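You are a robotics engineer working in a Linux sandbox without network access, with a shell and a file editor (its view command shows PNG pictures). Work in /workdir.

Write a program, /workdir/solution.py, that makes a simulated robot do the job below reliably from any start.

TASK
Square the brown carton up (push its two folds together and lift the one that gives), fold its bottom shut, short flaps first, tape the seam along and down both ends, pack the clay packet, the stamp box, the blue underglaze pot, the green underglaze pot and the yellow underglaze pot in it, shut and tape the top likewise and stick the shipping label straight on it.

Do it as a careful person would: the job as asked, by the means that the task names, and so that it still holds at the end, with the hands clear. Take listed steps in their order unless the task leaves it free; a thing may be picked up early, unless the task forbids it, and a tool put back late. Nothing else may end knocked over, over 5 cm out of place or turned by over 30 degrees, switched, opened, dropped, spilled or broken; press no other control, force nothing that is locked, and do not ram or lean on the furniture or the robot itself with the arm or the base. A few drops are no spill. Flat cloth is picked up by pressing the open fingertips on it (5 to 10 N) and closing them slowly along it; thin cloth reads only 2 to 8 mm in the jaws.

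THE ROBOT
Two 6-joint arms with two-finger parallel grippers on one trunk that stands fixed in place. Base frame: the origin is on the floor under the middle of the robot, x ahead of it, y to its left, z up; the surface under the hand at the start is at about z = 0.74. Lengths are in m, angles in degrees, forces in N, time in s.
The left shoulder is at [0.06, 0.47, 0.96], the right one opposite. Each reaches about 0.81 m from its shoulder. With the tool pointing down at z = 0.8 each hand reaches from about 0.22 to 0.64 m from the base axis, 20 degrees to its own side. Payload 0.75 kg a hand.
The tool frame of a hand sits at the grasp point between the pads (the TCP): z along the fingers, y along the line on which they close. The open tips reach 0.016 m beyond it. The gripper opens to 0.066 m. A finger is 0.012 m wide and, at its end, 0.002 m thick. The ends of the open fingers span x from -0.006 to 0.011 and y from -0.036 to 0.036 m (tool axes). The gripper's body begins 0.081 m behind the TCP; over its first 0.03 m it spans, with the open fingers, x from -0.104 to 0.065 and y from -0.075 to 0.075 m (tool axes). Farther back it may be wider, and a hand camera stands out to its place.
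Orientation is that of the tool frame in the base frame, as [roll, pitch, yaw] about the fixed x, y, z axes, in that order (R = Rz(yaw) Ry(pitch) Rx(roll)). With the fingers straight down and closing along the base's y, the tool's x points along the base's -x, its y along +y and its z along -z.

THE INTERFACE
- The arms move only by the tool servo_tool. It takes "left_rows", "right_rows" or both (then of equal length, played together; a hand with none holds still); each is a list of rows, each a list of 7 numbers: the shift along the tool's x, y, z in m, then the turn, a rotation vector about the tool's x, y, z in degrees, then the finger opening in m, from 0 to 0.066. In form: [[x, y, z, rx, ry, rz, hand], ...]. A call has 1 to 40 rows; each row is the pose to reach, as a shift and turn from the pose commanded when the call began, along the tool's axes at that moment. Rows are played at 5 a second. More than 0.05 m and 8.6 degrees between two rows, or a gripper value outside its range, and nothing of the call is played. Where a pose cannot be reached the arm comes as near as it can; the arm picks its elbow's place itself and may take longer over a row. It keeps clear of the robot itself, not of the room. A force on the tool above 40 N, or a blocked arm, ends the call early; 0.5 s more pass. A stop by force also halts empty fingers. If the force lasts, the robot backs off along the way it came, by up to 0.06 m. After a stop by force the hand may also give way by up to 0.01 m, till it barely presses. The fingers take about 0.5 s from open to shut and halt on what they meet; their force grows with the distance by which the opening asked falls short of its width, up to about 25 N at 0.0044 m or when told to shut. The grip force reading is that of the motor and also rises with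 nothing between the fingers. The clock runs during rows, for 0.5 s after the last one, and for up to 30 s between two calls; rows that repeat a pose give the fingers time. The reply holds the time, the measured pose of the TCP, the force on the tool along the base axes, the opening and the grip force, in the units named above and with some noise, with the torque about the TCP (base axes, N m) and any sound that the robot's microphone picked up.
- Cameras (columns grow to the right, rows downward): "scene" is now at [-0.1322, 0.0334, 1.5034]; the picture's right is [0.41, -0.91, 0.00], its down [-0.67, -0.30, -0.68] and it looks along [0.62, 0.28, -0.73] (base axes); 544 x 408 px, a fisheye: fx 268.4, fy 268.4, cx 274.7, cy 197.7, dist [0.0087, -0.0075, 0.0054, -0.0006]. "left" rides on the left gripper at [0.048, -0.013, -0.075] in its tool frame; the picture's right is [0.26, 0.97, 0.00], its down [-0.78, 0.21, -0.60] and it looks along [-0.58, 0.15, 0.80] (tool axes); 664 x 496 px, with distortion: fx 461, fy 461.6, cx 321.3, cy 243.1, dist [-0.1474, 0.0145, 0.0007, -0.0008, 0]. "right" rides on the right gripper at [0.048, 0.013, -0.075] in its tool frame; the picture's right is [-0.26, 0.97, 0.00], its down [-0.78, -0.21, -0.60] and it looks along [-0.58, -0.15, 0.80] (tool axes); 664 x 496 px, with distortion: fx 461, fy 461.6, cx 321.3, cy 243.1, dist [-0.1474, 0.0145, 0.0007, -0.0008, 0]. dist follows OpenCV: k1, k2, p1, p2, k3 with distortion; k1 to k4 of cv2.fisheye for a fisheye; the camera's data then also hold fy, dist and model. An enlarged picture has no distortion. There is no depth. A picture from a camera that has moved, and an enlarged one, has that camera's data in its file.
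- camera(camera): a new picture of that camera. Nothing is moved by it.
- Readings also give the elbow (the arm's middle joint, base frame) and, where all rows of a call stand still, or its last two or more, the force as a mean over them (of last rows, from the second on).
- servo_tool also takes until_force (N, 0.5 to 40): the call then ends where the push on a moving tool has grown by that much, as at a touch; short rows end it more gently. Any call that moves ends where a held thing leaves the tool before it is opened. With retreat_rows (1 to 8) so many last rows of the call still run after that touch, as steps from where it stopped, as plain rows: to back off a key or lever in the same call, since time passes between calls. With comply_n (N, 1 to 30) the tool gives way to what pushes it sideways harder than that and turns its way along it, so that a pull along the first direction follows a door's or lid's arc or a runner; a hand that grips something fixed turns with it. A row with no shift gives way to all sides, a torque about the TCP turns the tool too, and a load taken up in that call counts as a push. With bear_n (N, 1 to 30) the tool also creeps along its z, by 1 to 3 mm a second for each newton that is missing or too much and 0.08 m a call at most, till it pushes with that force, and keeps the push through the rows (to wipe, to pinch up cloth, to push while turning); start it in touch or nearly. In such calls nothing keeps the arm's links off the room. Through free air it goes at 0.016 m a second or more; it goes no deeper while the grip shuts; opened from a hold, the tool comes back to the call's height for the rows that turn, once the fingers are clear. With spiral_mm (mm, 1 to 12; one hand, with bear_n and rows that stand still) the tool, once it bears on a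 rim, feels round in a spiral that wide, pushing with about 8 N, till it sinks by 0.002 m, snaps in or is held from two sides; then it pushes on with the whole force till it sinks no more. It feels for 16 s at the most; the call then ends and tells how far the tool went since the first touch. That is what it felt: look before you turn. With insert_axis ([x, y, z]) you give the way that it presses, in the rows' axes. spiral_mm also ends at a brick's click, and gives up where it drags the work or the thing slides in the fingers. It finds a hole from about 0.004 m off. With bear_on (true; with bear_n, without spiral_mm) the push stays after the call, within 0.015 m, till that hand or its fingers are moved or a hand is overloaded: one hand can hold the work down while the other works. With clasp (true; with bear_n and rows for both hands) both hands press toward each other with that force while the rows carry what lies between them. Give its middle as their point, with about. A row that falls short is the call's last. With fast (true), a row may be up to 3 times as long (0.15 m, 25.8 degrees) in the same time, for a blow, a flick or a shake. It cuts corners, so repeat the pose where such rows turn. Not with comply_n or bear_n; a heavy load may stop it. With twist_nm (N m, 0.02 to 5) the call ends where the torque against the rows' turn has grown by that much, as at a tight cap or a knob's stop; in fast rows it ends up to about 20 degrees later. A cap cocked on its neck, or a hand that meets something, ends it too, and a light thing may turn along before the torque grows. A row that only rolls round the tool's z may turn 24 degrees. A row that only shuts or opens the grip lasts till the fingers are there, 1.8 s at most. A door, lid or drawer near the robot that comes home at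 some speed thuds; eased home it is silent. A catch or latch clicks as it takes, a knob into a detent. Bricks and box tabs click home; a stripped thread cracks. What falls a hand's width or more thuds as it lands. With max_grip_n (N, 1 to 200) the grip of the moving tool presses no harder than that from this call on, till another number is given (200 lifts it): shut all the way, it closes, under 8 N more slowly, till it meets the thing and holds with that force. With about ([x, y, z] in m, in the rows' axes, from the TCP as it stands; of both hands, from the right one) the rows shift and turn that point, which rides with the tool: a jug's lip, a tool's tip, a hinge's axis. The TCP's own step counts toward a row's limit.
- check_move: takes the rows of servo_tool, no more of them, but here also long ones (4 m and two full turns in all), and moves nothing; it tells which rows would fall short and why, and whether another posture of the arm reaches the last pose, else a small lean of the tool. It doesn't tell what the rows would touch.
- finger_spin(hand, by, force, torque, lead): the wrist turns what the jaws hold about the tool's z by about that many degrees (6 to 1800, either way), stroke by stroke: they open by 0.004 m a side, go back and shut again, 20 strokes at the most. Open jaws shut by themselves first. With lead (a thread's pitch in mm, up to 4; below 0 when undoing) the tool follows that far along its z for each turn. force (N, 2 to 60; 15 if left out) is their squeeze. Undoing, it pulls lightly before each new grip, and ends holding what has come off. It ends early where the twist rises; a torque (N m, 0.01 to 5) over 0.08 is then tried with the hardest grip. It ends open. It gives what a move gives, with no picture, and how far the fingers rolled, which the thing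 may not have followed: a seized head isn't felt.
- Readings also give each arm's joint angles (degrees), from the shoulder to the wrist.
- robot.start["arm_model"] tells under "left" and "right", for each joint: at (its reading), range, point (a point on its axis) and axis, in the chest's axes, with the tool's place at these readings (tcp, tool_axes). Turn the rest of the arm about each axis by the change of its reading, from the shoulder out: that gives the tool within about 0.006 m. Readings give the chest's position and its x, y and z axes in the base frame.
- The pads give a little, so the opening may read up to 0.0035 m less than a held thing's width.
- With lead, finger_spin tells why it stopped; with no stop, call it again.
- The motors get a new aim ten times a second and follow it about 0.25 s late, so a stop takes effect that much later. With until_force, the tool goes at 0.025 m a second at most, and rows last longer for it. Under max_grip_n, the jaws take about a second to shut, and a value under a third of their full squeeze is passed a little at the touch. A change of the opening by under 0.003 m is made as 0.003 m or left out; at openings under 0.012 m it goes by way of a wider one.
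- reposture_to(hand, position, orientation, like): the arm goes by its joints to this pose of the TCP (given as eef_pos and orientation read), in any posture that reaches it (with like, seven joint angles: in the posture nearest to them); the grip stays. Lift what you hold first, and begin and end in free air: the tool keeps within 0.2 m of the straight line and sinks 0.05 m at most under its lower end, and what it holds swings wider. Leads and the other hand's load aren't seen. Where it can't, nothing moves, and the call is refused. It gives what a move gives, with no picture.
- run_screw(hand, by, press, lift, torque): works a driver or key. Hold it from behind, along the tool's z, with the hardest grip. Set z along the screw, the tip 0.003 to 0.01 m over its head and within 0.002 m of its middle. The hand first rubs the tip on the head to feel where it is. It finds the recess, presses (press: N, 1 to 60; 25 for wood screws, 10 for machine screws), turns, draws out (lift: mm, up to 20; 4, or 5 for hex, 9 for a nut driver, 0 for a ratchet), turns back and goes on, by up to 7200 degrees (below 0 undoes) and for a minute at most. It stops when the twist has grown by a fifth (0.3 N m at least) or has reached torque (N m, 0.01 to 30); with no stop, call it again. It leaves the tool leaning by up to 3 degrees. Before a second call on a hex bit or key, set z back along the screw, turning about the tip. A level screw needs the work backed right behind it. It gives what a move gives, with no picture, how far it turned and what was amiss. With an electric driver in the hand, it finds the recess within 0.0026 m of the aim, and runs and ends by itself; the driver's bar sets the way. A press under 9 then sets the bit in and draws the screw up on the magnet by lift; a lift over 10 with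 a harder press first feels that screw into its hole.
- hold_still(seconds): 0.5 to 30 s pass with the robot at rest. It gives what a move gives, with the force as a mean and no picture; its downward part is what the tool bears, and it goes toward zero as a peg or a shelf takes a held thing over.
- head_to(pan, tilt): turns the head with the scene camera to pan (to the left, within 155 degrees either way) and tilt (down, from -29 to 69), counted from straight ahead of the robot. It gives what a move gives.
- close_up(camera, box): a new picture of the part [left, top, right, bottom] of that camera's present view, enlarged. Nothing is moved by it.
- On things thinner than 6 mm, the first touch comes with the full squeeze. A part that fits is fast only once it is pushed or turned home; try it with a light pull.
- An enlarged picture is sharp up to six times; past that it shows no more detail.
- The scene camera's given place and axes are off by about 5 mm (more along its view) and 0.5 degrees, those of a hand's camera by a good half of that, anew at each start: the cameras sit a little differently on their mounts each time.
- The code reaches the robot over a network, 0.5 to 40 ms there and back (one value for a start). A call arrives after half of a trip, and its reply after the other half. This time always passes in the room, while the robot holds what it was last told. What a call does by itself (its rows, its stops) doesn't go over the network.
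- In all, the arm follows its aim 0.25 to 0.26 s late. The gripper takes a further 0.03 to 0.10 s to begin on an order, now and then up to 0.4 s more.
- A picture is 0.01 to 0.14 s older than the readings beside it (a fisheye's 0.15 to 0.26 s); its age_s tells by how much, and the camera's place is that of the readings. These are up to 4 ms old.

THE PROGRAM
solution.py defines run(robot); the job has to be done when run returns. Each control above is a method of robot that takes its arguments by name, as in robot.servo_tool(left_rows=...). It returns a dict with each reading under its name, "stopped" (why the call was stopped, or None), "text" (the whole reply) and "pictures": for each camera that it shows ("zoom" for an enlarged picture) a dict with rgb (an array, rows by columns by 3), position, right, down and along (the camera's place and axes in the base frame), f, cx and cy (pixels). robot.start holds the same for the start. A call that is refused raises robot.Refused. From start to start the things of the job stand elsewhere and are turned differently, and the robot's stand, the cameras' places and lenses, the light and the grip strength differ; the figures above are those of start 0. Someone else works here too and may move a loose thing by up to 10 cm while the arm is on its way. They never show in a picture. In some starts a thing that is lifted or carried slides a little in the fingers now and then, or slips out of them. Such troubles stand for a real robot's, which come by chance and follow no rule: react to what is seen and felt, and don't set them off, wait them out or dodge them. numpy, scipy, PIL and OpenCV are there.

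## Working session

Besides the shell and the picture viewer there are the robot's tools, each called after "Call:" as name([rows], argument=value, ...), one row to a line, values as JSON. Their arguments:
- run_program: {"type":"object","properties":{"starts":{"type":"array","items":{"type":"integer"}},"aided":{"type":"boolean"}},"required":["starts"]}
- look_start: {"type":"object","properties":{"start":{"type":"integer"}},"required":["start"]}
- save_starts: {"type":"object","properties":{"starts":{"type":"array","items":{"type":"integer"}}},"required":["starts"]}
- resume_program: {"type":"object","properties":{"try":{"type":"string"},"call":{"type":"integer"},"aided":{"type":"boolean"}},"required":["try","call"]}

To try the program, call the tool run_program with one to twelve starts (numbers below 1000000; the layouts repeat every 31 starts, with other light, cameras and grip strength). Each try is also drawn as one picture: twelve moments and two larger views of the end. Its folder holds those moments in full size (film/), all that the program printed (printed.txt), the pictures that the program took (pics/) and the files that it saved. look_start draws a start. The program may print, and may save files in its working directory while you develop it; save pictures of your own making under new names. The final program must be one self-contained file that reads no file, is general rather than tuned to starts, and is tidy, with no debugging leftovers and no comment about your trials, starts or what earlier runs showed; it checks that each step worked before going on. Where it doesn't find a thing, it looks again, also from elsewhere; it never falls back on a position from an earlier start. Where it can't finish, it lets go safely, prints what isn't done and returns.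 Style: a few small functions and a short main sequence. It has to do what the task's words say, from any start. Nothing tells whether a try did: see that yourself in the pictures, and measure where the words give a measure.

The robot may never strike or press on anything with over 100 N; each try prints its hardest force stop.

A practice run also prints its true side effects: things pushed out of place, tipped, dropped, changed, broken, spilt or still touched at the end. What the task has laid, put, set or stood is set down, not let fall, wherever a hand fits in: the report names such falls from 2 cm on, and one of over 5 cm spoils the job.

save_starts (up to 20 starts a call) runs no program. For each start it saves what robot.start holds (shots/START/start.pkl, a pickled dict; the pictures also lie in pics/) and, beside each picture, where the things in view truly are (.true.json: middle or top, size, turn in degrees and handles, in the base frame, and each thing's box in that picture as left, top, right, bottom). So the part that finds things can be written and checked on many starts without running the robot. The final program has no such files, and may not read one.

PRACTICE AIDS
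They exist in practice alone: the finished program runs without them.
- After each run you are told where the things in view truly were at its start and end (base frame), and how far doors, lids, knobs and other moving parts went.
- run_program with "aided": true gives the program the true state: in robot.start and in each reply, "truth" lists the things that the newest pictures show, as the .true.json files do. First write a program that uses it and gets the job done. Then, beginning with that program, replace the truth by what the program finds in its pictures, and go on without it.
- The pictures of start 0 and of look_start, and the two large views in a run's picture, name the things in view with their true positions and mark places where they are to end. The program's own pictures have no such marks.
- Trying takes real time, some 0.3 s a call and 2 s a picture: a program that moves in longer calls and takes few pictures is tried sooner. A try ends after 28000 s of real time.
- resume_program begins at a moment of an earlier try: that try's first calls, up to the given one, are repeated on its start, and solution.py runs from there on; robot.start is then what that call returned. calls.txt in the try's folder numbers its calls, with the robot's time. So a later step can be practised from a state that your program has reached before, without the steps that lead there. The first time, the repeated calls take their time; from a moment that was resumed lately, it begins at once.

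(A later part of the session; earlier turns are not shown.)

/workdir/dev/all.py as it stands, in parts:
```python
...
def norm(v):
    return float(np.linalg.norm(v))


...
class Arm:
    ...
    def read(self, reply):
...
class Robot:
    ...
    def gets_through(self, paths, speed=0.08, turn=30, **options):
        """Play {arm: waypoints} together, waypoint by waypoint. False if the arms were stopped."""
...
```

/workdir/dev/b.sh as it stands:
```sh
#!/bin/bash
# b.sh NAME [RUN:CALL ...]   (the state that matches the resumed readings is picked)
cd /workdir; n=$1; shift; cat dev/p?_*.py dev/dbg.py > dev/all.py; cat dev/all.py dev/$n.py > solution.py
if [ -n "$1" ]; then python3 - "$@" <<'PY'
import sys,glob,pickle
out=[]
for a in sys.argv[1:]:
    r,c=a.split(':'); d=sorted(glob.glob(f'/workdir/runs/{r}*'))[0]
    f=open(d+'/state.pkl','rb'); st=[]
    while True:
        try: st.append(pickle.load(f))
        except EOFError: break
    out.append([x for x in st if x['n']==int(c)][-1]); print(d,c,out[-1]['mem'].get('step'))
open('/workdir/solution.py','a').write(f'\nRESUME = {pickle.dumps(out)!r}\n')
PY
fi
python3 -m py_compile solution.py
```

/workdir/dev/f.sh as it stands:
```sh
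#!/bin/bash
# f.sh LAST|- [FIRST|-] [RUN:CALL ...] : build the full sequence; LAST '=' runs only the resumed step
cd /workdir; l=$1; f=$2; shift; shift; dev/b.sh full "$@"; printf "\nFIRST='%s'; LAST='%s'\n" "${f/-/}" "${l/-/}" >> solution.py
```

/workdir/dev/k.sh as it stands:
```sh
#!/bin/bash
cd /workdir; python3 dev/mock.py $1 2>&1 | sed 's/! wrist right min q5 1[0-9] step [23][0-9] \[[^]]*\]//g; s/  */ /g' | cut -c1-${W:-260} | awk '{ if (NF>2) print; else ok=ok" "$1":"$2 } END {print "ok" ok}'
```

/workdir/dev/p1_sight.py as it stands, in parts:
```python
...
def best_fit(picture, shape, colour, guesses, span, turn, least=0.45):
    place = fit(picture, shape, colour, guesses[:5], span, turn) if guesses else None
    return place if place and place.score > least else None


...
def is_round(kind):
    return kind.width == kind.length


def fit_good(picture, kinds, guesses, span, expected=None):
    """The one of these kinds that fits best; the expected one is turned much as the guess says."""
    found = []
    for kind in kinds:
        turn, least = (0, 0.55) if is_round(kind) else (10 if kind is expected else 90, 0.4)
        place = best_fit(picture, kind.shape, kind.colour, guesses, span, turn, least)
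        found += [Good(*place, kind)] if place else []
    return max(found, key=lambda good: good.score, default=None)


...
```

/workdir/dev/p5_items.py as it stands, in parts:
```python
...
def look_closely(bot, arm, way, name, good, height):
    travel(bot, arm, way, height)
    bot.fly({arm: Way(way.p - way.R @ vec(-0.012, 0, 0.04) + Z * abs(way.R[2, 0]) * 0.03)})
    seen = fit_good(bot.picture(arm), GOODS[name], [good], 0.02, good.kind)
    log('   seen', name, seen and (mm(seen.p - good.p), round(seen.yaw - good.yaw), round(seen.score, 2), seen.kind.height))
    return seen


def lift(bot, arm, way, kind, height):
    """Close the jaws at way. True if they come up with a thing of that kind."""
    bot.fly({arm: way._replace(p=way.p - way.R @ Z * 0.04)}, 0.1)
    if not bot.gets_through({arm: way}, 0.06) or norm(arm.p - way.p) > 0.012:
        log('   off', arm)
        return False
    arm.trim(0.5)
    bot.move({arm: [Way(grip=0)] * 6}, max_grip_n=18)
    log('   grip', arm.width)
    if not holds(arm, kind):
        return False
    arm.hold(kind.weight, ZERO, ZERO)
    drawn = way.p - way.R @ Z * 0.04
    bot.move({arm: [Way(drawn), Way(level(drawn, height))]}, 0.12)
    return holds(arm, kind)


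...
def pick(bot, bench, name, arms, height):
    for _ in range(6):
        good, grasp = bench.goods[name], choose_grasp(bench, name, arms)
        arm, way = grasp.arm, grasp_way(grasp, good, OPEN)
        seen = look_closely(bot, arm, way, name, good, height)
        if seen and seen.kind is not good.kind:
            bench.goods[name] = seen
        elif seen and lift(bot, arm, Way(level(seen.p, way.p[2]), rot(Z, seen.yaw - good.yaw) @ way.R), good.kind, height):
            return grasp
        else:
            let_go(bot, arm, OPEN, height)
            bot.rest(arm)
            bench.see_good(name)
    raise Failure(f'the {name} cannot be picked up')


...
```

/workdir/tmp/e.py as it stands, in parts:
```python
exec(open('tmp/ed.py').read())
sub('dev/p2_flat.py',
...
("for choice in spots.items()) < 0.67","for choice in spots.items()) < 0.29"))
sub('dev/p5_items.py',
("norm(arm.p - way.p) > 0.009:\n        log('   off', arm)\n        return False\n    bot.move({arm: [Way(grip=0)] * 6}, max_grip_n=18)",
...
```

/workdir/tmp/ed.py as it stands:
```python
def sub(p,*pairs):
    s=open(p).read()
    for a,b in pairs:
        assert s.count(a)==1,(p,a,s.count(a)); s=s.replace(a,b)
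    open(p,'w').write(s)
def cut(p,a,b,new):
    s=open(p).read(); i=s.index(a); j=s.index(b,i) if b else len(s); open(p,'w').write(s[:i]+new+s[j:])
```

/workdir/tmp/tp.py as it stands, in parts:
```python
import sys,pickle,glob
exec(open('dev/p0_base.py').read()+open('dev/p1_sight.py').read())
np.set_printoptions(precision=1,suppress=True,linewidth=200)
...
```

```bash
cd /workdir && python3 - <<'E'
exec(open('tmp/ed.py').read())
sub('dev/p1_sight.py',("""        turn, least = (0, 0.55) if is_round(kind) else (10 if kind is expected else 90, 0.4)
        place = best_fit(picture, kind.shape, kind.colour, guesses, span, turn, least)
""","""        turn = 0 if is_round(kind) else 10 if kind is expected else 90
        place = best_fit(picture, kind.shape, kind.colour, guesses, span, turn, 0.55 if is_round(kind) and kind is not expected else 0.4)
"""))
sub('dev/p5_items.py',("""    for _ in range(6):
        good, grasp""","""    for attempt in range(8):
        good, grasp"""),
("""        seen = look_closely(bot, arm, way, name, good, height)
        if seen and seen.kind is not good.kind:
            bench.goods[name] = seen
""","""        seen = look_closely(bot, arm, way, name, good, height) or (attempt > 1 and good)
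        if seen and (seen.kind is not good.kind or norm(seen.p - good.p) > 0.016):
            bench.goods[name] = seen
"""),
("bot.gets_through({arm: way}, 0.06) or","bot.gets_through({arm: way}, 0.06, until_force=22) or"))
E
cat dev/p6_label.py; grep -h "^ *L \|stuck" runs/130_start{0,28,27}/log.txt | cut -c1-200
```

```text
# ---------------------------------------------------------------- the label

# In the label's axes, whose x points away from the hand: where it is pinched, and its corner as it hangs from the fingertips.
PINCH, HELD_CORNER = vec(-0.046, 0, 0), vec(-0.01, -0.038, 0.006)
# How far beside the seam its middle belongs.
LABEL_OFFSET = 0.028
# The sag of its corner makes the hanging label look turned by up to so many degrees.
SAG_TWIST = 12
# The joint angles near which the left hand lies level.
LEVEL_POSTURE = vec(30, 40, 100, -30, -35, -50)


def at_label(point, yaw, grip=None):
    """The left fingertips at point, on the near end of a label that points along yaw."""
    return at_tip(point, rot(Z, yaw) @ rot(Y, 31) @ frame(heading(-42), x=heading(48)), grip)


def take_label(bot, label):
    """Lift and pinch the end that overhangs the feeder; jaws that stay apart have the feeder between them."""
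    left, point, back = bot.left, level(label.p, LABEL_LEVEL) + rot(Z, label.yaw) @ PINCH, -heading(label.yaw - 42)
    bot.swing({left: at_label(point + back * 0.04 + Z * 0.13, label.yaw, 0.03)}, near=LEVEL_POSTURE)
    bot.fly({left: at_label(point + back * 0.04 + Z * 0.008, label.yaw)}, 0.1)
    for _ in range(4):
        bot.move({left: [at_label(point + sloped(heading(label.yaw), -75) * up, label.yaw, grip) for up, grip in
                         ((0.002, 0.03), (0.006, 0.02), (0.01, 0.012), (0.013, 0.012), *[(0.013, 0)] * 4)]}, 0.04)
        bot.zoom(point, .1); lab(bot)
        if left.width < 0.003:
            break
        bot.move({left: [Way(grip=0.03)] * 3})
        point = point - heading(label.yaw) * 0.005
    bot.move({left: [at_label(point + Z * up - heading(label.yaw) * back, label.yaw) for up, back in ((0.04, 0.01), (0.15, 0.03))]}, 0.05)
    lab(bot)


def aim_label(bot, middle, yaw):
    """Hold the label over middle. The place and the yaw to aim at, so that it really is there; None if the hand is empty."""
    aim = Place(middle, yaw)
    for _ in range(2):
        hover = rot(Z, yaw) @ vec(-0.01, 0, 0.1)
        bot.swing({bot.left: at_label(aim.p + hover, aim.yaw)}, 0.1, LEVEL_POSTURE)
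        bot.call('hold_still', seconds=1)
        corner = middle + hover + rot(Z, yaw) @ HELD_CORNER
        seen = find_held_label(bot.zoom(corner, 0.1), corner, yaw)
        lab(bot); log('   label', seen and (mm((seen.p - corner) @ rot(Z, yaw)), round(seen.yaw - yaw, 1), round(seen.score, 2)))
        if not seen:
            return None
        across, twist = heading(yaw + 90), seen.yaw - yaw
        aim = Place(aim.p - across * (across @ (seen.p - corner)), aim.yaw - twist * (abs(twist) > SAG_TWIST))
    return aim


def lay_label(bot, box, middle, aim):
    """Let the free end touch first, draw the held end back and down, and leave the label under the right hand's fingers."""
    left, right = bot.arms

    def held(along, up, grip=None):
        return at_label(aim.p + box.t * along + Z * up, aim.yaw, grip)

    def dab(along, up=0.0):
        return right.touch(middle + box.t * along + Z * up, frame(sloped(box.t, 70), y=box.s), 0.042, -Z * 7 * (up == 0))

    bot.move({left: [held(0.012, 0.065), held(0.028, 0.045), held(0.04, 0.022), held(0.046, 0.008)]}, 0.03)
    bot.zoom(middle, .13); lab(bot)
    bot.swing({right: dab(-0.02, 0.08)})
    bot.fly({right: dab(-0.02, 0.02)})
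    bot.move({right: [dab(-0.02, 0.001), dab(-0.02)]}, 0.04)
    bot.move({left: [held(0.046, 0.012, 0.014)] * 3})
    bot.move({left: held(0.08, 0.014)}, 0.03)
    bot.fly({left: held(0.11, 0.12)})
    bot.zoom(middle, .13); lab(bot)
    last = -0.02
    for along in (0.002, 0.024, 0.046, -0.044):
        bot.move({right: [dab(last, 0.001), dab(last, 0.018), dab(along, 0.018), dab(along, 0.001), dab(along), dab(along)]}, 0.05)
        last = along
    bot.move({right: [dab(last, 0.001), dab(last, 0.06)]})


def stick_label(bot, bench):
    """Lay the label lengthwise on the far half of the top, as the instruction sheet shows it."""
    for _ in range(4):
        box = bench.see_box(90, 90)
        middle, yaw = box.top + Z * BOARD + box.s * LABEL_OFFSET, azimuth(-box.t)
        take_label(bot, bench.see_label())
        aim = aim_label(bot, middle, yaw)
        if aim:
            lay_label(bot, box, middle, aim)
            return check_label(bot, bench.see_box(90, 90))
    raise Failure('the label cannot be picked up')


def check_label(bot, box):
    guess = Place(box.top + box.s * LABEL_OFFSET, azimuth(-box.t))
    shape = outline(oblong(0.114, 0.076, box.top[2] + BOARD), 10)
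    label = bot.find('label on the carton', lambda picture: best_fit(paper(picture), shape, 'white', [guess], 0.04, 25, 0.55), box.top, 0.16)
    lab(bot); log('   stuck', mm((label.p - box.top) @ np.column_stack([box.t, box.s])), round(label.yaw - guess.yaw, 1), round(label.score, 2))
    if abs(label.yaw - guess.yaw) > 10:
        raise Failure('the label is not straight')
   L ('695,204,825', -115.0, 0, [0.815, 0.836], 'tool', '28,20,31') tip 653,223,830 e 1,-1,2 w 3
   L ('653,225,928', -115.0, 44, [0.89, 0.965], 'tool', '31,-8,33') tip 622,238,959 e 0,1,-6 w 3
   L ('472,-90,922', -131.0, 44, [0.884, 0.959], 'tool', '31,-10,32') tip 446,-69,954 e 0,0,-1 w 3
   L ('472,-90,921', -131.0, 45, [0.883, 0.959], 'tool', '31,-11,32') tip 446,-70,953 e 1,1,-1 w 3
   L ('456,-78,864', -131.0, 0, [0.854, 0.874], 'tool', '28,19,30') tip 421,-50,869 e 4,-1,6 w 3
   L ('454,-76,856', -131.0, 0, [0.854, 0.857], 'tool', '103,-44,114') tip 371,-5,972 e 2,1,-2 w 143
   L ('454,-76,855', -131.0, 0, [0.854, 0.855], 'tool', '-153,-543,222') tip 299,471,1066 e -1,1,2 w 659
   stuck -1,29 -0.4 0.66
   L ('614,78,825', -104.0, 0, [0.815, 0.836], 'tool', '27,18,30') tip 571,89,831 e 3,0,3 w 0
   L ('569,91,929', -104.0, 44, [0.892, 0.967], 'tool', '30,-11,33') tip 537,99,962 e 1,2,-3 w 0
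   L ('422,-111,920', -131.0, 44, [0.883, 0.958], 'tool', '31,-12,33') tip 396,-90,954 e -1,1,-1 w 0
   L ('422,-112,920', -131.0, 44, [0.883, 0.958], 'tool', '31,-12,34') tip 397,-90,953 e -1,0,-1 w 0
   L ('412,-98,864', -131.0, 1, [0.854, 0.874], 'tool', '29,18,31') tip 378,-69,870 e 7,-2,7 w 0
   L ('410,-96,856', -131.0, 0, [0.854, 0.857], 'tool', '106,-44,117') tip 325,-23,975 e 2,1,0 w 140
   L ('410,-96,855', -131.0, 0, [0.854, 0.856], 'tool', '-110,-562,223') tip 301,470,1065 e 0,1,1 w 660
   stuck -4,40 0.0 0.63
   L ('637,142,825', -90.0, 0, [0.815, 0.834], 'tool', '25,14,29') tip 597,143,833 e 2,0,5 w 2
   L ('592,144,927', -90.0, 41, [0.891, 0.963], 'tool', '28,-13,33') tip 561,145,960 e 0,2,-5 w 2
   L ('416,-92,916', -128.0, 44, [0.879, 0.954], 'tool', '25,-16,37') tip 396,-69,953 e -4,1,-2 w 2
   L ('424,-86,917', -127.0, 44, [0.879, 0.954], 'tool', '25,-15,38') tip 404,-62,953 e -1,1,-1 w 2
   L ('413,-76,864', -126.0, 2, [0.854, 0.874], 'tool', '23,13,34') tip 383,-46,873 e 8,-2,10 w 2
   L ('411,-74,856', -126.0, 0, [0.854, 0.857], 'tool', '100,-45,116') tip 327,-6,973 e 3,-1,-1 w 142
   L ('411,-74,855', -126.0, 0, [0.854, 0.855], 'tool', '-111,-541,215') tip 301,470,1062 e 1,1,-2 w 660
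   stuck -5,33 0.0 0.82
```

```bash
cd /workdir && dev/f.sh - - && dev/k.sh 0,7,17,23
```

```text
ok 0:920s 7:893s 17:920s 23:916s
```

Call:
run_program(starts=[29,34,35,36,37,38,40,41,43,51,52,53], aided=true)

```text
start 29: the program ran to its end; ended at 1122 s after 550 calls; force stops 0; side effects: none; picture: runs/131_start29/film.png
truly, at the start (base frame, m): clay packet middle [0.361, 0.208, 0.759], turned 133.0 degrees; brown carton inside top [0.416, -0.067, 0.818], turned -99.0 degrees; stamp box middle [0.478, 0.199, 0.756], turned 85.0 degrees; blue underglaze pot middle [0.393, 0.317, 0.763], turned 101.0 degrees; green underglaze pot middle [0.444, 0.104, 0.763], turned 153.0 degrees; yellow underglaze pot middle [0.513, 0.293, 0.763], turned -92.0 degrees; shipping label middle [0.654, 0.251, 0.815], turned -80.0 degrees; brown carton left bottom flap middle [0.381, -0.026, 0.748], turned to 0.0 degrees (shut 90.0, open 0.0); brown carton front bottom flap middle [0.372, -0.06, 0.742], turned to 0.0 degrees (shut 90.0, open 0.0); brown carton back bottom flap middle [0.349, -0.208, 0.751], turned to 0.0 degrees (shut 90.0, open 0.0); brown carton left wall middle [0.47, -0.04, 0.748], turned to 2.0 degrees (shut 90.0, open 0.0); brown carton back wall middle [0.442, -0.223, 0.751], turned to 178.0 degrees (shut 90.0, open 0.0); middle mould piece middle [0.55, 0.578, 0.779], turned -85.0 degrees; label feeder middle [0.68, 0.255, 0.777], turned -80.0 degrees; brown carton left top flap middle [0.559, -0.053, 0.748], turned to 0.0 degrees (shut 90.0, open 0.0); brown carton front top flap middle [0.557, -0.088, 0.742], turned to 0.0 degrees (shut 90.0, open 0.0)
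truly, at the end (base frame, m): brown carton middle [0.438, -0.039, 0.797], turned -38.0 degrees; green underglaze pot middle [0.392, -0.097, 0.766], turned -152.0 degrees; shipping label middle [0.42, -0.084, 0.855], turned -129.0 degrees; middle mould piece middle [0.485, 0.663, 0.779], turned -98.0 degrees; middle mould piece middle [0.55, 0.578, 0.779], turned -85.0 degrees; brown carton back top flap middle [0.371, -0.132, 0.853], turned to 90.3 degrees (shut 90.0, open 0.0); brown carton back wall middle [0.347, -0.162, 0.797], turned to 92.1 degrees (shut 90.0, open 0.0); brown carton right top flap middle [0.45, -0.147, 0.846], turned to 94.7 degrees (shut 90.0, open 0.0); red tape gun middle [0.589, -0.457, 0.769], turned -11.0 degrees
truly, parts that move: brown carton left bottom flap turns from 90 (shut) to 0 (open) degrees: 0 at the start, -1.4 to 153.8 on the way, 89.7 at the end; brown carton front bottom flap turns from 90 (shut) to 0 (open) degrees: 0 at the start, -33.6 to 90.7 on the way, 90 at the end; brown carton back bottom flap turns from 90 (shut) to 0 (open) degrees: 0 at the start, -31.5 to 90.6 on the way, 90 at the end; brown carton left wall turns from 90 (shut) to 0 (open) degrees: 2 at the start, 2 to 135 on the way, 87.9 at the end; brown carton back wall turns from 90 (shut) to 0 (open) degrees: 178 at the start, 45 to 178 on the way, 92.1 at the end; brown carton left top flap turns from 90 (shut) to 0 (open) degrees: 0 at the start, -85.1 to 146.5 on the way, 91 at the end; brown carton front top flap turns from 90 (shut) to 0 (open) degrees: 0 at the start, -124 to 90.4 on the way, 90.4 at the end; brown carton right bottom flap turns from 90 (shut) to 0 (open) degrees: -0 at the start, -0.6 to 158.9 on the way, 89.7 at the end

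start 34: the program ran to its end; ended at 1149 s after 566 calls; force stops 0; side effects: none; picture: runs/131_start34/film.png
truly, at the start (base frame, m): brown carton middle [0.361, -0.134, 0.742], turned -11.0 degrees; clay packet middle [0.554, 0.242, 0.759], turned -22.0 degrees; brown carton inside top [0.351, -0.183, 0.818], turned -11.0 degrees; stamp box middle [0.425, 0.062, 0.756], turned -95.0 degrees; blue underglaze pot middle [0.548, 0.125, 0.763], turned 167.0 degrees; green underglaze pot middle [0.381, 0.168, 0.763], turned 168.0 degrees; yellow underglaze pot middle [0.31, 0.076, 0.763], turned -85.0 degrees; shipping label middle [0.629, 0.1, 0.815], turned -88.0 degrees; brown carton left wall middle [0.326, -0.127, 0.748], turned to 2.0 degrees (shut 90.0, open 0.0); brown carton left top flap middle [0.344, -0.039, 0.748], turned to 0.0 degrees (shut 90.0, open 0.0); brown carton left bottom flap middle [0.309, -0.216, 0.748], turned to 0.0 degrees (shut 90.0, open 0.0); brown carton front top flap middle [0.379, -0.042, 0.742], turned to 0.0 degrees (shut 90.0, open 0.0); brown carton front bottom flap middle [0.343, -0.226, 0.742], turned to 0.0 degrees (shut 90.0, open 0.0); brown carton back wall middle [0.508, -0.163, 0.751], turned to 178.0 degrees (shut 90.0, open 0.0); brown carton back top flap middle [0.526, -0.071, 0.751], turned to 0.0 degrees (shut 90.0, open 0.0); brown carton back bottom flap middle [0.49, -0.255, 0.751], turned to 0.0 degrees (shut 90.0, open 0.0)
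truly, at the end (base frame, m): brown carton middle [0.445, -0.045, 0.797], turned -41.0 degrees; green underglaze pot middle [0.405, -0.091, 0.766], turned -139.0 degrees; shipping label middle [0.418, -0.081, 0.855], turned -131.0 degrees; middle mould piece middle [0.435, 0.614, 0.779], turned -98.0 degrees; middle mould piece middle [0.5, 0.529, 0.779], turned -85.0 degrees; red wedge middle [0.425, 0.736, 0.797], turned -90.0 degrees; pressure block middle [0.545, 0.615, 0.775], turned -86.0 degrees; red tape gun middle [0.533, -0.518, 0.769], turned 10.0 degrees; brown carton back top flap middle [0.373, -0.135, 0.853], turned to 90.3 degrees (shut 90.0, open 0.0); brown carton back wall middle [0.348, -0.164, 0.797], turned to 92.5 degrees (shut 90.0, open 0.0); brown carton right top flap middle [0.451, -0.154, 0.846], turned to 94.5 degrees (shut 90.0, open 0.0); brown carton right wall middle [0.481, -0.178, 0.797], turned to 87.5 degrees (shut 90.0, open 0.0)
truly, parts that move: brown carton left wall turns from 90 (shut) to 0 (open) degrees: 2 at the start, 2 to 135 on the way, 87.5 at the end; brown carton left top flap turns from 90 (shut) to 0 (open) degrees: 0 at the start, -85.5 to 146.6 on the way, 90.3 at the end; brown carton left bottom flap turns from 90 (shut) to 0 (open) degrees: 0 at the start, -2.6 to 153.9 on the way, 89.7 at the end; brown carton front top flap turns from 90 (shut) to 0 (open) degrees: 0 at the start, -122.5 to 90.4 on the way, 90.3 at the end; brown carton front bottom flap turns from 90 (shut) to 0 (open) degrees: 0 at the start, -32.6 to 90.5 on the way, 90 at the end; brown carton back wall turns from 90 (shut) to 0 (open) degrees: 178 at the start, 45 to 178 on the way, 92.5 at the end; brown carton back top flap turns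 from 90 (shut) to 0 (open) degrees: 0 at the start, -33.4 to 90.5 on the way, 90.3 at the end; brown carton back bottom flap turns from 90 (shut) to 0 (open) degrees: 0 at the start, -35.1 to 90.5 on the way, 90.1 at the end

start 35: the program ran to its end; ended at 1100 s after 535 calls; force stops 0; side effects: none; picture: runs/131_start35/film.png
truly, at the start (base frame, m): brown carton middle [0.505, -0.113, 0.742], turned -109.0 degrees; clay packet middle [0.492, 0.232, 0.759], turned -147.0 degrees; brown carton inside top [0.458, -0.097, 0.818], turned -109.0 degrees; stamp box middle [0.433, 0.072, 0.756], turned 70.0 degrees; blue underglaze pot middle [0.313, 0.171, 0.763], turned 173.0 degrees; green underglaze pot middle [0.348, 0.104, 0.763], turned 59.0 degrees; yellow underglaze pot middle [0.373, 0.293, 0.763], turned -79.0 degrees; shipping label middle [0.635, 0.142, 0.815], turned -90.0 degrees; brown carton front bottom flap middle [0.416, -0.083, 0.742], turned to 0.0 degrees (shut 90.0, open 0.0); brown carton left bottom flap middle [0.431, -0.051, 0.748], turned to 0.0 degrees (shut 90.0, open 0.0); brown carton back bottom flap middle [0.368, -0.225, 0.751], turned to 0.0 degrees (shut 90.0, open 0.0); brown carton left wall middle [0.516, -0.08, 0.748], turned to 2.0 degrees (shut 90.0, open 0.0); brown carton back wall middle [0.457, -0.255, 0.751], turned to 178.0 degrees (shut 90.0, open 0.0); brown carton left top flap middle [0.602, -0.109, 0.748], turned to 0.0 degrees (shut 90.0, open 0.0); brown carton front top flap middle [0.594, -0.143, 0.742], turned to 0.0 degrees (shut 90.0, open 0.0); brown carton back top flap middle [0.546, -0.285, 0.751], turned to 0.0 degrees (shut 90.0, open 0.0)
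truly, at the end (base frame, m): brown carton middle [0.438, -0.049, 0.797], turned -38.0 degrees; green underglaze pot middle [0.396, -0.109, 0.766], turned 112.0 degrees; shipping label middle [0.41, -0.094, 0.855], turned -129.0 degrees; middle mould piece middle [0.485, 0.613, 0.779], turned -98.0 degrees; middle mould piece middle [0.55, 0.528, 0.779], turned -85.0 degrees; red tape gun middle [0.527, -0.492, 0.769], turned 10.0 degrees; brown carton back top flap middle [0.371, -0.144, 0.853], turned to 90.3 degrees (shut 90.0, open 0.0); brown carton back wall middle [0.348, -0.174, 0.797], turned to 92.5 degrees (shut 90.0, open 0.0); brown carton right top flap middle [0.45, -0.159, 0.846], turned to 94.6 degrees (shut 90.0, open 0.0); red wedge middle [0.475, 0.736, 0.797], turned -90.0 degrees; brown carton right wall middle [0.481, -0.181, 0.797], turned to 87.5 degrees (shut 90.0, open 0.0)
truly, parts that move: brown carton front bottom flap turns from 90 (shut) to 0 (open) degrees: 0 at the start, -32.2 to 90.5 on the way, 90 at the end; brown carton left bottom flap turns from 90 (shut) to 0 (open) degrees: 0 at the start, -1.7 to 154.6 on the way, 89.7 at the end; brown carton back bottom flap turns from 90 (shut) to 0 (open) degrees: 0 at the start, -33.6 to 90.5 on the way, 90 at the end; brown carton left wall turns from 90 (shut) to 0 (open) degrees: 2 at the start, 2 to 135 on the way, 87.5 at the end; brown carton back wall turns from 90 (shut) to 0 (open) degrees: 178 at the start, 45 to 178 on the way, 92.5 at the end; brown carton left top flap turns from 90 (shut) to 0 (open) degrees: 0 at the start, -86.1 to 146.6 on the way, 90.8 at the end; brown carton front top flap turns from 90 (shut) to 0 (open) degrees: 0 at the start, -126.9 to 90.4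 on the way, 90.4 at the end; brown carton back top flap turns from 90 (shut) to 0 (open) degrees: 0 at the start, -32 to 90.5 on the way, 90.3 at the end

start 36: the program ran to its end; ended at 1128 s after 542 calls; force stops 0; side effects: none; picture: runs/131_start36/film.png
truly, at the start (base frame, m): brown carton middle [0.388, -0.106, 0.742], turned -81.0 degrees; clay packet middle [0.54, 0.319, 0.759], turned -61.0 degrees; brown carton inside top [0.339, -0.114, 0.818], turned -81.0 degrees; stamp box middle [0.465, 0.139, 0.756], turned -99.0 degrees; blue underglaze pot middle [0.369, 0.176, 0.763], turned -87.0 degrees; green underglaze pot middle [0.318, 0.311, 0.763], turned 55.0 degrees; yellow underglaze pot middle [0.404, 0.058, 0.763], turned -6.0 degrees; shipping label middle [0.574, 0.175, 0.815], turned -92.0 degrees; brown carton left bottom flap middle [0.294, -0.086, 0.748], turned to 0.0 degrees (shut 90.0, open 0.0); brown carton left wall middle [0.382, -0.071, 0.748], turned to 2.0 degrees (shut 90.0, open 0.0); brown carton front bottom flap middle [0.295, -0.121, 0.742], turned to 0.0 degrees (shut 90.0, open 0.0); brown carton back bottom flap middle [0.32, -0.269, 0.751], turned to 0.0 degrees (shut 90.0, open 0.0); brown carton back wall middle [0.412, -0.254, 0.751], turned to 178.0 degrees (shut 90.0, open 0.0); brown carton left top flap middle [0.471, -0.057, 0.748], turned to 0.0 degrees (shut 90.0, open 0.0); label feeder middle [0.6, 0.174, 0.777], turned -92.0 degrees; brown carton front top flap middle [0.481, -0.091, 0.742], turned to 0.0 degrees (shut 90.0, open 0.0)
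truly, at the end (base frame, m): brown carton middle [0.451, -0.04, 0.797], turned -38.0 degrees; green underglaze pot middle [0.399, -0.102, 0.764], turned 142.0 degrees; shipping label middle [0.426, -0.084, 0.855], turned -129.0 degrees; red tape gun middle [0.45, -0.478, 0.769], turned 9.0 degrees; middle mould piece middle [0.5, 0.579, 0.779], turned -85.0 degrees; middle mould piece middle [0.435, 0.664, 0.779], turned -98.0 degrees; brown carton back top flap middle [0.385, -0.134, 0.853], turned to 90.2 degrees (shut 90.0, open 0.0); brown carton back wall middle [0.361, -0.164, 0.797], turned to 92.5 degrees (shut 90.0, open 0.0); brown carton right top flap middle [0.463, -0.149, 0.846], turned to 94.5 degrees (shut 90.0, open 0.0); pressure block middle [0.545, 0.665, 0.775], turned -86.0 degrees; red wedge middle [0.425, 0.786, 0.797], turned -90.0 degrees
truly, parts that move: brown carton left bottom flap turns from 90 (shut) to 0 (open) degrees: 0 at the start, -1.3 to 153.8 on the way, 89.7 at the end; brown carton left wall turns from 90 (shut) to 0 (open) degrees: 2 at the start, 2 to 135 on the way, 87.5 at the end; brown carton front bottom flap turns from 90 (shut) to 0 (open) degrees: 0 at the start, -34.5 to 90.4 on the way, 90 at the end; brown carton back bottom flap turns from 90 (shut) to 0 (open) degrees: 0 at the start, -32.2 to 90.5 on the way, 90 at the end; brown carton back wall turns from 90 (shut) to 0 (open) degrees: 178 at the start, 45 to 178 on the way, 92.5 at the end; brown carton left top flap turns from 90 (shut) to 0 (open) degrees: 0 at the start, -84.5 to 146.6 on the way, 90 at the end; brown carton front top flap turns from 90 (shut) to 0 (open) degrees: 0 at the start, -118.6 to 90.4 on the way, 90.3 at the end; brown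 carton back top flap turns from 90 (shut) to 0 (open) degrees: 0 at the start, -32.9 to 90.5 on the way, 90.2 at the end

start 37: the program ran to its end; ended at 1125 s after 552 calls; force stops 0; side effects: none; picture: runs/131_start37/film.png
truly, at the start (base frame, m): brown carton middle [0.409, -0.134, 0.742], turned -70.0 degrees; clay packet middle [0.486, 0.181, 0.759], turned -129.0 degrees; brown carton inside top [0.362, -0.15, 0.818], turned -70.0 degrees; stamp box middle [0.43, 0.047, 0.756], turned -86.0 degrees; blue underglaze pot middle [0.298, 0.126, 0.763], turned 48.0 degrees; green underglaze pot middle [0.39, 0.123, 0.763], turned -71.0 degrees; yellow underglaze pot middle [0.332, 0.046, 0.763], turned 60.0 degrees; shipping label middle [0.587, 0.101, 0.815], turned -87.0 degrees; brown carton left bottom flap middle [0.312, -0.131, 0.748], turned to 0.0 degrees (shut 90.0, open 0.0); brown carton front bottom flap middle [0.32, -0.165, 0.742], turned to 0.0 degrees (shut 90.0, open 0.0); brown carton left wall middle [0.397, -0.101, 0.748], turned to 2.0 degrees (shut 90.0, open 0.0); brown carton left top flap middle [0.481, -0.07, 0.748], turned to 0.0 degrees (shut 90.0, open 0.0); brown carton back bottom flap middle [0.371, -0.306, 0.751], turned to 0.0 degrees (shut 90.0, open 0.0); brown carton front top flap middle [0.497, -0.102, 0.742], turned to 0.0 degrees (shut 90.0, open 0.0); label feeder middle [0.613, 0.103, 0.777], turned -87.0 degrees; brown carton back wall middle [0.459, -0.275, 0.751], turned to 178.0 degrees (shut 90.0, open 0.0)
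truly, at the end (base frame, m): brown carton middle [0.438, -0.036, 0.797], turned -42.0 degrees; green underglaze pot middle [0.388, -0.09, 0.766], turned -16.0 degrees; shipping label middle [0.411, -0.072, 0.855], turned -133.0 degrees; middle mould piece middle [0.435, 0.564, 0.779], turned -98.0 degrees; middle mould piece middle [0.5, 0.479, 0.779], turned -85.0 degrees; red wedge middle [0.425, 0.686, 0.797], turned -90.0 degrees; red tape gun middle [0.492, -0.489, 0.769], turned 12.0 degrees; pressure block middle [0.545, 0.565, 0.775], turned -86.0 degrees; brown carton back top flap middle [0.364, -0.124, 0.853], turned to 90.3 degrees (shut 90.0, open 0.0); brown carton right top flap middle [0.442, -0.145, 0.846], turned to 94.6 degrees (shut 90.0, open 0.0); brown carton back wall middle [0.339, -0.153, 0.797], turned to 92.0 degrees (shut 90.0, open 0.0); slip funnel middle [0.425, 0.737, 0.769], turned -90.0 degrees; brown carton right wall middle [0.471, -0.169, 0.797], turned to 88.0 degrees (shut 90.0, open 0.0)
truly, parts that move: brown carton left bottom flap turns from 90 (shut) to 0 (open) degrees: 0 at the start, -2.2 to 154.2 on the way, 89.7 at the end; brown carton front bottom flap turns from 90 (shut) to 0 (open) degrees: 0 at the start, -32.7 to 90.7 on the way, 90 at the end; brown carton left wall turns from 90 (shut) to 0 (open) degrees: 2 at the start, 2 to 135 on the way, 88 at the end; brown carton left top flap turns from 90 (shut) to 0 (open) degrees: 0 at the start, -85 to 146.5 on the way, 91.7 at the end; brown carton back bottom flap turns from 90 (shut) to 0 (open) degrees: 0 at the start, -32.5 to 90.6 on the way, 90.1 at the end; brown carton front top flap turns from 90 (shut) to 0 (open) degrees: 0 at the start, -124.4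 to 90.5 on the way, 90.4 at the end; brown carton back wall turns from 90 (shut) to 0 (open) degrees: 178 at the start, 45 to 178 on the way, 92 at the end; brown carton back top flap turns from 90 (shut) to 0 (open) degrees: 0 at the start, -32.3 to 90.8 on the way, 90.3 at the end

start 38: the program ran to its end; ended at 1094 s after 534 calls; force stops 0; side effects: none; picture: runs/131_start38/film.png
truly, at the start (base frame, m): brown carton middle [0.389, -0.074, 0.742], turned -76.0 degrees; clay packet middle [0.452, 0.282, 0.759], turned 64.0 degrees; brown carton inside top [0.341, -0.086, 0.818], turned -76.0 degrees; stamp box middle [0.468, 0.152, 0.756], turned 127.0 degrees; blue underglaze pot middle [0.366, 0.25, 0.763], turned 90.0 degrees; green underglaze pot middle [0.338, 0.159, 0.763], turned 139.0 degrees; yellow underglaze pot middle [0.324, 0.318, 0.763], turned -26.0 degrees; shipping label middle [0.59, 0.271, 0.815], turned -68.0 degrees; brown carton left bottom flap middle [0.294, -0.061, 0.748], turned to 0.0 degrees (shut 90.0, open 0.0); brown carton front bottom flap middle [0.298, -0.096, 0.742], turned to 0.0 degrees (shut 90.0, open 0.0); brown carton left wall middle [0.381, -0.04, 0.748], turned to 2.0 degrees (shut 90.0, open 0.0); brown carton back bottom flap middle [0.333, -0.242, 0.751], turned to 0.0 degrees (shut 90.0, open 0.0); brown carton left top flap middle [0.468, -0.019, 0.748], turned to 0.0 degrees (shut 90.0, open 0.0); brown carton back wall middle [0.424, -0.22, 0.751], turned to 178.0 degrees (shut 90.0, open 0.0); brown carton front top flap middle [0.48, -0.052, 0.742], turned to 0.0 degrees (shut 90.0, open 0.0); label feeder middle [0.614, 0.281, 0.777], turned -68.0 degrees
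truly, at the end (base frame, m): brown carton middle [0.442, -0.041, 0.797], turned -39.0 degrees; green underglaze pot middle [0.399, -0.095, 0.766], turned -169.0 degrees; shipping label middle [0.415, -0.081, 0.855], turned -130.0 degrees; middle mould piece middle [0.5, 0.579, 0.779], turned -85.0 degrees; red tape gun middle [0.495, -0.427, 0.769], turned -8.0 degrees; middle mould piece middle [0.435, 0.664, 0.779], turned -98.0 degrees; brown carton back top flap middle [0.375, -0.135, 0.853], turned to 90.3 degrees (shut 90.0, open 0.0); brown carton back wall middle [0.351, -0.165, 0.797], turned to 92.5 degrees (shut 90.0, open 0.0); brown carton right top flap middle [0.453, -0.15, 0.846], turned to 94.7 degrees (shut 90.0, open 0.0); pressure block middle [0.545, 0.665, 0.775], turned -86.0 degrees; red wedge middle [0.425, 0.786, 0.797], turned -90.0 degrees; brown carton right wall middle [0.483, -0.173, 0.797], turned to 87.5 degrees (shut 90.0, open 0.0)
truly, parts that move: brown carton left bottom flap turns from 90 (shut) to 0 (open) degrees: 0 at the start, -1.6 to 155.3 on the way, 89.7 at the end; brown carton front bottom flap turns from 90 (shut) to 0 (open) degrees: 0 at the start, -32.3 to 90.6 on the way, 90 at the end; brown carton left wall turns from 90 (shut) to 0 (open) degrees: 2 at the start, 2 to 135 on the way, 87.5 at the end; brown carton back bottom flap turns from 90 (shut) to 0 (open) degrees: 0 at the start, -31.4 to 90.5 on the way, 90 at the end; brown carton left top flap turns from 90 (shut) to 0 (open) degrees: 0 at the start, -85.7 to 146.6 on the way, 90.5 at the end; brown carton back wall turns from 90 (shut) to 0 (open) degrees: 178 at the start, 45 to 178 on the way, 92.5 at the end; brown carton front top flap turns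 from 90 (shut) to 0 (open) degrees: 0 at the start, -127.1 to 90.4 on the way, 90.4 at the end; brown carton back top flap turns from 90 (shut) to 0 (open) degrees: 0 at the start, -32.9 to 90.7 on the way, 90.3 at the end

start 40: the program ran to its end; ended at 1176 s after 566 calls; force stops 0; side effects: none; picture: runs/131_start40/film.png
truly, at the start (base frame, m): brown carton middle [0.363, -0.194, 0.742], turned -86.0 degrees; clay packet middle [0.446, 0.201, 0.759], turned 29.0 degrees; brown carton inside top [0.314, -0.198, 0.818], turned -86.0 degrees; stamp box middle [0.42, -0.002, 0.756], turned 84.0 degrees; blue underglaze pot middle [0.304, 0.158, 0.763], turned 99.0 degrees; green underglaze pot middle [0.534, -0.096, 0.763], turned 158.0 degrees; yellow underglaze pot middle [0.318, 0.009, 0.763], turned -107.0 degrees; shipping label middle [0.624, 0.099, 0.815], turned -82.0 degrees; brown carton left bottom flap middle [0.271, -0.166, 0.748], turned to 0.0 degrees (shut 90.0, open 0.0); brown carton left wall middle [0.361, -0.159, 0.748], turned to 2.0 degrees (shut 90.0, open 0.0); brown carton front bottom flap middle [0.27, -0.201, 0.742], turned to 0.0 degrees (shut 90.0, open 0.0); brown carton left top flap middle [0.451, -0.153, 0.748], turned to 0.0 degrees (shut 90.0, open 0.0); brown carton front top flap middle [0.457, -0.188, 0.742], turned to 0.0 degrees (shut 90.0, open 0.0); brown carton back bottom flap middle [0.28, -0.35, 0.751], turned to 0.0 degrees (shut 90.0, open 0.0); brown carton back wall middle [0.374, -0.344, 0.751], turned to 178.0 degrees (shut 90.0, open 0.0); brown carton back top flap middle [0.467, -0.338, 0.751], turned to 0.0 degrees (shut 90.0, open 0.0)
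truly, at the end (base frame, m): brown carton middle [0.434, -0.035, 0.797], turned -42.0 degrees; green underglaze pot middle [0.381, -0.088, 0.766], turned -132.0 degrees; shipping label middle [0.399, -0.07, 0.855], turned -133.0 degrees; middle mould piece middle [0.435, 0.564, 0.779], turned -98.0 degrees; middle mould piece middle [0.5, 0.479, 0.779], turned -85.0 degrees; red tape gun middle [0.474, -0.524, 0.769], turned 11.0 degrees; red wedge middle [0.425, 0.686, 0.797], turned -90.0 degrees; pressure block middle [0.545, 0.565, 0.775], turned -86.0 degrees; brown carton back top flap middle [0.361, -0.125, 0.853], turned to 90.3 degrees (shut 90.0, open 0.0); slip funnel middle [0.425, 0.737, 0.769], turned -90.0 degrees; brown carton right top flap middle [0.438, -0.145, 0.846], turned to 94.7 degrees (shut 90.0, open 0.0); brown carton back wall middle [0.335, -0.153, 0.797], turned to 92.4 degrees (shut 90.0, open 0.0)
truly, parts that move: brown carton left bottom flap turns from 90 (shut) to 0 (open) degrees: 0 at the start, -3.2 to 155.8 on the way, 89.7 at the end; brown carton left wall turns from 90 (shut) to 0 (open) degrees: 2 at the start, 2 to 135 on the way, 87.6 at the end; brown carton front bottom flap turns from 90 (shut) to 0 (open) degrees: 0 at the start, -34.1 to 90.6 on the way, 90 at the end; brown carton left top flap turns from 90 (shut) to 0 (open) degrees: 0 at the start, -84.4 to 146.6 on the way, 90.3 at the end; brown carton front top flap turns from 90 (shut) to 0 (open) degrees: 0 at the start, -123.5 to 90.4 on the way, 90.3 at the end; brown carton back bottom flap turns from 90 (shut) to 0 (open) degrees: 0 at the start, -32.4 to 90.5 on the way, 90 at the end; brown carton back wall turns from 90 (shut) to 0 (open) degrees: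 178 at the start, 45 to 178 on the way, 92.4 at the end; brown carton back top flap turns from 90 (shut) to 0 (open) degrees: 0 at the start, -30.1 to 90.6 on the way, 90.3 at the end

start 41: the program ran to its end; ended at 1081 s after 544 calls; force stops 0; side effects: none; picture: runs/131_start41/film.png
truly, at the start (base frame, m): brown carton middle [0.422, -0.139, 0.742], turned -128.0 degrees; clay packet middle [0.365, 0.276, 0.759], turned 114.0 degrees; brown carton inside top [0.383, -0.108, 0.818], turned -128.0 degrees; stamp box middle [0.312, 0.163, 0.756], turned 78.0 degrees; blue underglaze pot middle [0.515, 0.28, 0.763], turned 109.0 degrees; green underglaze pot middle [0.315, 0.089, 0.763], turned 162.0 degrees; yellow underglaze pot middle [0.276, 0.25, 0.763], turned 6.0 degrees; shipping label middle [0.546, 0.134, 0.815], turned -116.0 degrees; middle mould piece middle [0.45, 0.529, 0.779], turned -85.0 degrees; brown carton front bottom flap middle [0.348, -0.081, 0.742], turned to 0.0 degrees (shut 90.0, open 0.0); brown carton left bottom flap middle [0.373, -0.056, 0.748], turned to 0.0 degrees (shut 90.0, open 0.0); brown carton back bottom flap middle [0.256, -0.2, 0.751], turned to 0.0 degrees (shut 90.0, open 0.0); label feeder middle [0.569, 0.122, 0.777], turned -116.0 degrees; brown carton left wall middle [0.444, -0.111, 0.748], turned to 2.0 degrees (shut 90.0, open 0.0); brown carton back wall middle [0.33, -0.257, 0.751], turned to 178.0 degrees (shut 90.0, open 0.0); pressure block middle [0.495, 0.615, 0.775], turned -86.0 degrees
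truly, at the end (base frame, m): brown carton middle [0.44, -0.048, 0.797], turned -41.0 degrees; green underglaze pot middle [0.393, -0.103, 0.766], turned -145.0 degrees; shipping label middle [0.414, -0.09, 0.855], turned -131.0 degrees; middle mould piece middle [0.45, 0.529, 0.779], turned -85.0 degrees; middle mould piece middle [0.385, 0.614, 0.779], turned -98.0 degrees; red tape gun middle [0.456, -0.508, 0.769], turned -20.0 degrees; pressure block middle [0.495, 0.615, 0.775], turned -86.0 degrees; red wedge middle [0.375, 0.736, 0.797], turned -90.0 degrees; brown carton back top flap middle [0.37, -0.14, 0.853], turned to 90.2 degrees (shut 90.0, open 0.0); brown carton back wall middle [0.345, -0.169, 0.797], turned to 92.5 degrees (shut 90.0, open 0.0); brown carton right top flap middle [0.447, -0.158, 0.846], turned to 94.7 degrees (shut 90.0, open 0.0); brown carton right wall middle [0.477, -0.182, 0.797], turned to 87.5 degrees (shut 90.0, open 0.0); slip funnel middle [0.375, 0.787, 0.769], turned -90.0 degrees
truly, parts that move: brown carton front bottom flap turns from 90 (shut) to 0 (open) degrees: 0 at the start, -33.8 to 90.5 on the way, 90 at the end; brown carton left bottom flap turns from 90 (shut) to 0 (open) degrees: 0 at the start, -2.4 to 154.9 on the way, 89.7 at the end; brown carton back bottom flap turns from 90 (shut) to 0 (open) degrees: 0 at the start, -32 to 90.5 on the way, 90 at the end; brown carton left wall turns from 90 (shut) to 0 (open) degrees: 2 at the start, 2 to 135 on the way, 87.5 at the end; brown carton back wall turns from 90 (shut) to 0 (open) degrees: 178 at the start, 45 to 178 on the way, 92.5 at the end; brown carton back top flap turns from 90 (shut) to 0 (open) degrees: 0 at the start, -32.2 to 90.6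 on the way, 90.2 at the end; brown carton right bottom flap turns from 90 (shut) to 0 (open) degrees: -0 at the start, -0 to 159.5 on the way, 89.7 at the end; brown carton left top flap turns from 90 (shut) to 0 (open) degrees: 0 at the start, -85.2 to 146.5 on the way, 90.8 at the end

start 43: the program ran to its end; ended at 1181 s after 578 calls; force stops 0; side effects: none; picture: runs/131_start43/film.png
truly, at the start (base frame, m): clay packet middle [0.481, 0.167, 0.759], turned 13.0 degrees; brown carton inside top [0.439, -0.265, 0.818], turned -64.0 degrees; stamp box middle [0.433, 0.038, 0.756], turned 73.0 degrees; blue underglaze pot middle [0.4, 0.151, 0.763], turned 177.0 degrees; green underglaze pot middle [0.613, 0.151, 0.763], turned 28.0 degrees; yellow underglaze pot middle [0.489, -0.061, 0.763], turned -2.0 degrees; shipping label middle [0.582, 0.003, 0.815], turned -91.0 degrees; brown carton front bottom flap middle [0.4, -0.284, 0.742], turned to 0.0 degrees (shut 90.0, open 0.0); brown carton left bottom flap middle [0.388, -0.251, 0.748], turned to 0.0 degrees (shut 90.0, open 0.0); brown carton back bottom flap middle [0.465, -0.419, 0.751], turned to 0.0 degrees (shut 90.0, open 0.0); brown carton left wall middle [0.469, -0.211, 0.748], turned to 2.0 degrees (shut 90.0, open 0.0); brown carton back wall middle [0.549, -0.378, 0.751], turned to 178.0 degrees (shut 90.0, open 0.0); label feeder middle [0.608, 0.002, 0.777], turned -91.0 degrees; brown carton left top flap middle [0.55, -0.172, 0.748], turned to 0.0 degrees (shut 90.0, open 0.0); brown carton front top flap middle [0.568, -0.202, 0.742], turned to 0.0 degrees (shut 90.0, open 0.0); brown carton back top flap middle [0.634, -0.337, 0.751], turned to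 0.0 degrees (shut 90.0, open 0.0)
truly, at the end (base frame, m): brown carton middle [0.476, -0.039, 0.797], turned -41.0 degrees; green underglaze pot middle [0.432, -0.094, 0.766], turned 98.0 degrees; shipping label middle [0.449, -0.079, 0.856], turned -131.0 degrees; middle mould piece middle [0.535, 0.513, 0.779], turned -98.0 degrees; red wedge middle [0.525, 0.636, 0.797], turned -90.0 degrees; brown carton back top flap middle [0.406, -0.131, 0.854], turned to 88.8 degrees (shut 90.0, open 0.0); middle mould piece middle [0.6, 0.428, 0.779], turned -85.0 degrees; brown carton back wall middle [0.381, -0.16, 0.797], turned to 92.6 degrees (shut 90.0, open 0.0); brown carton right top flap middle [0.483, -0.149, 0.846], turned to 94.6 degrees (shut 90.0, open 0.0); slip funnel middle [0.525, 0.687, 0.769], turned -90.0 degrees
truly, parts that move: brown carton front bottom flap turns from 90 (shut) to 0 (open) degrees: 0 at the start, -33 to 90.5 on the way, 90 at the end; brown carton left bottom flap turns from 90 (shut) to 0 (open) degrees: 0 at the start, -5.7 to 148.7 on the way, 89.7 at the end; brown carton back bottom flap turns from 90 (shut) to 0 (open) degrees: 0 at the start, -32.1 to 90.5 on the way, 89.7 at the end; brown carton left wall turns from 90 (shut) to 0 (open) degrees: 2 at the start, 2 to 135 on the way, 87.4 at the end; brown carton back wall turns from 90 (shut) to 0 (open) degrees: 178 at the start, 45 to 178 on the way, 92.6 at the end; brown carton left top flap turns from 90 (shut) to 0 (open) degrees: 0 at the start, -84.6 to 146.6 on the way, 89.7 at the end; brown carton front top flap turns from 90 (shut) to 0 (open) degrees: 0 at the start, -118 to 90.4 on the way, 88.8 at the end; brown carton back top flap turns from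 90 (shut) to 0 (open) degrees: 0 at the start, -33 to 90.7 on the way, 88.8 at the end

start 51: the program ran to its end; ended at 1302 s after 641 calls; force stops 0; side effects: none; picture: runs/131_start51/film.png
truly, at the start (base frame, m): clay packet middle [0.383, 0.138, 0.759], turned -95.0 degrees; brown carton inside top [0.254, -0.195, 0.818], turned -85.0 degrees; stamp box middle [0.445, 0.024, 0.756], turned 112.0 degrees; blue underglaze pot middle [0.277, 0.11, 0.763], turned 5.0 degrees; green underglaze pot middle [0.341, 0.037, 0.763], turned -67.0 degrees; yellow underglaze pot middle [0.493, -0.101, 0.763], turned 43.0 degrees; shipping label middle [0.545, 0.101, 0.815], turned -92.0 degrees; label feeder middle [0.571, 0.1, 0.777], turned -92.0 degrees; brown carton back top flap middle [0.409, -0.331, 0.751], turned to 0.0 degrees (shut 90.0, open 0.0); brown carton back wall middle [0.316, -0.34, 0.751], turned to 178.0 degrees (shut 90.0, open 0.0); brown carton front top flap middle [0.397, -0.182, 0.742], turned to 0.0 degrees (shut 90.0, open 0.0); brown carton left top flap middle [0.39, -0.147, 0.748], turned to 0.0 degrees (shut 90.0, open 0.0); brown carton left wall middle [0.3, -0.155, 0.748], turned to 2.0 degrees (shut 90.0, open 0.0); brown carton back bottom flap middle [0.223, -0.348, 0.751], turned to 0.0 degrees (shut 90.0, open 0.0); brown carton left bottom flap middle [0.21, -0.163, 0.748], turned to 0.0 degrees (shut 90.0, open 0.0); red tape gun middle [0.449, -0.578, 0.769], turned 27.0 degrees
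truly, at the end (base frame, m): brown carton middle [0.432, -0.044, 0.797], turned -39.0 degrees; green underglaze pot middle [0.389, -0.103, 0.766], turned -10.0 degrees; shipping label middle [0.4, -0.083, 0.855], turned -130.0 degrees; middle mould piece middle [0.385, 0.563, 0.779], turned -98.0 degrees; middle mould piece middle [0.45, 0.478, 0.779], turned -85.0 degrees; red wedge middle [0.375, 0.686, 0.797], turned -90.0 degrees; red tape gun middle [0.456, -0.571, 0.769], turned 27.0 degrees; pressure block middle [0.495, 0.565, 0.775], turned -86.0 degrees; brown carton back top flap middle [0.365, -0.137, 0.853], turned to 90.2 degrees (shut 90.0, open 0.0); slip funnel middle [0.375, 0.737, 0.769], turned -90.0 degrees; brown carton back wall middle [0.34, -0.167, 0.797], turned to 92.4 degrees (shut 90.0, open 0.0); brown carton right top flap middle [0.443, -0.153, 0.846], turned to 94.6 degrees (shut 90.0, open 0.0); brown carton right wall middle [0.473, -0.176, 0.797], turned to 87.6 degrees (shut 90.0, open 0.0); slip funnel middle [0.375, 0.783, 0.769], turned -90.0 degrees
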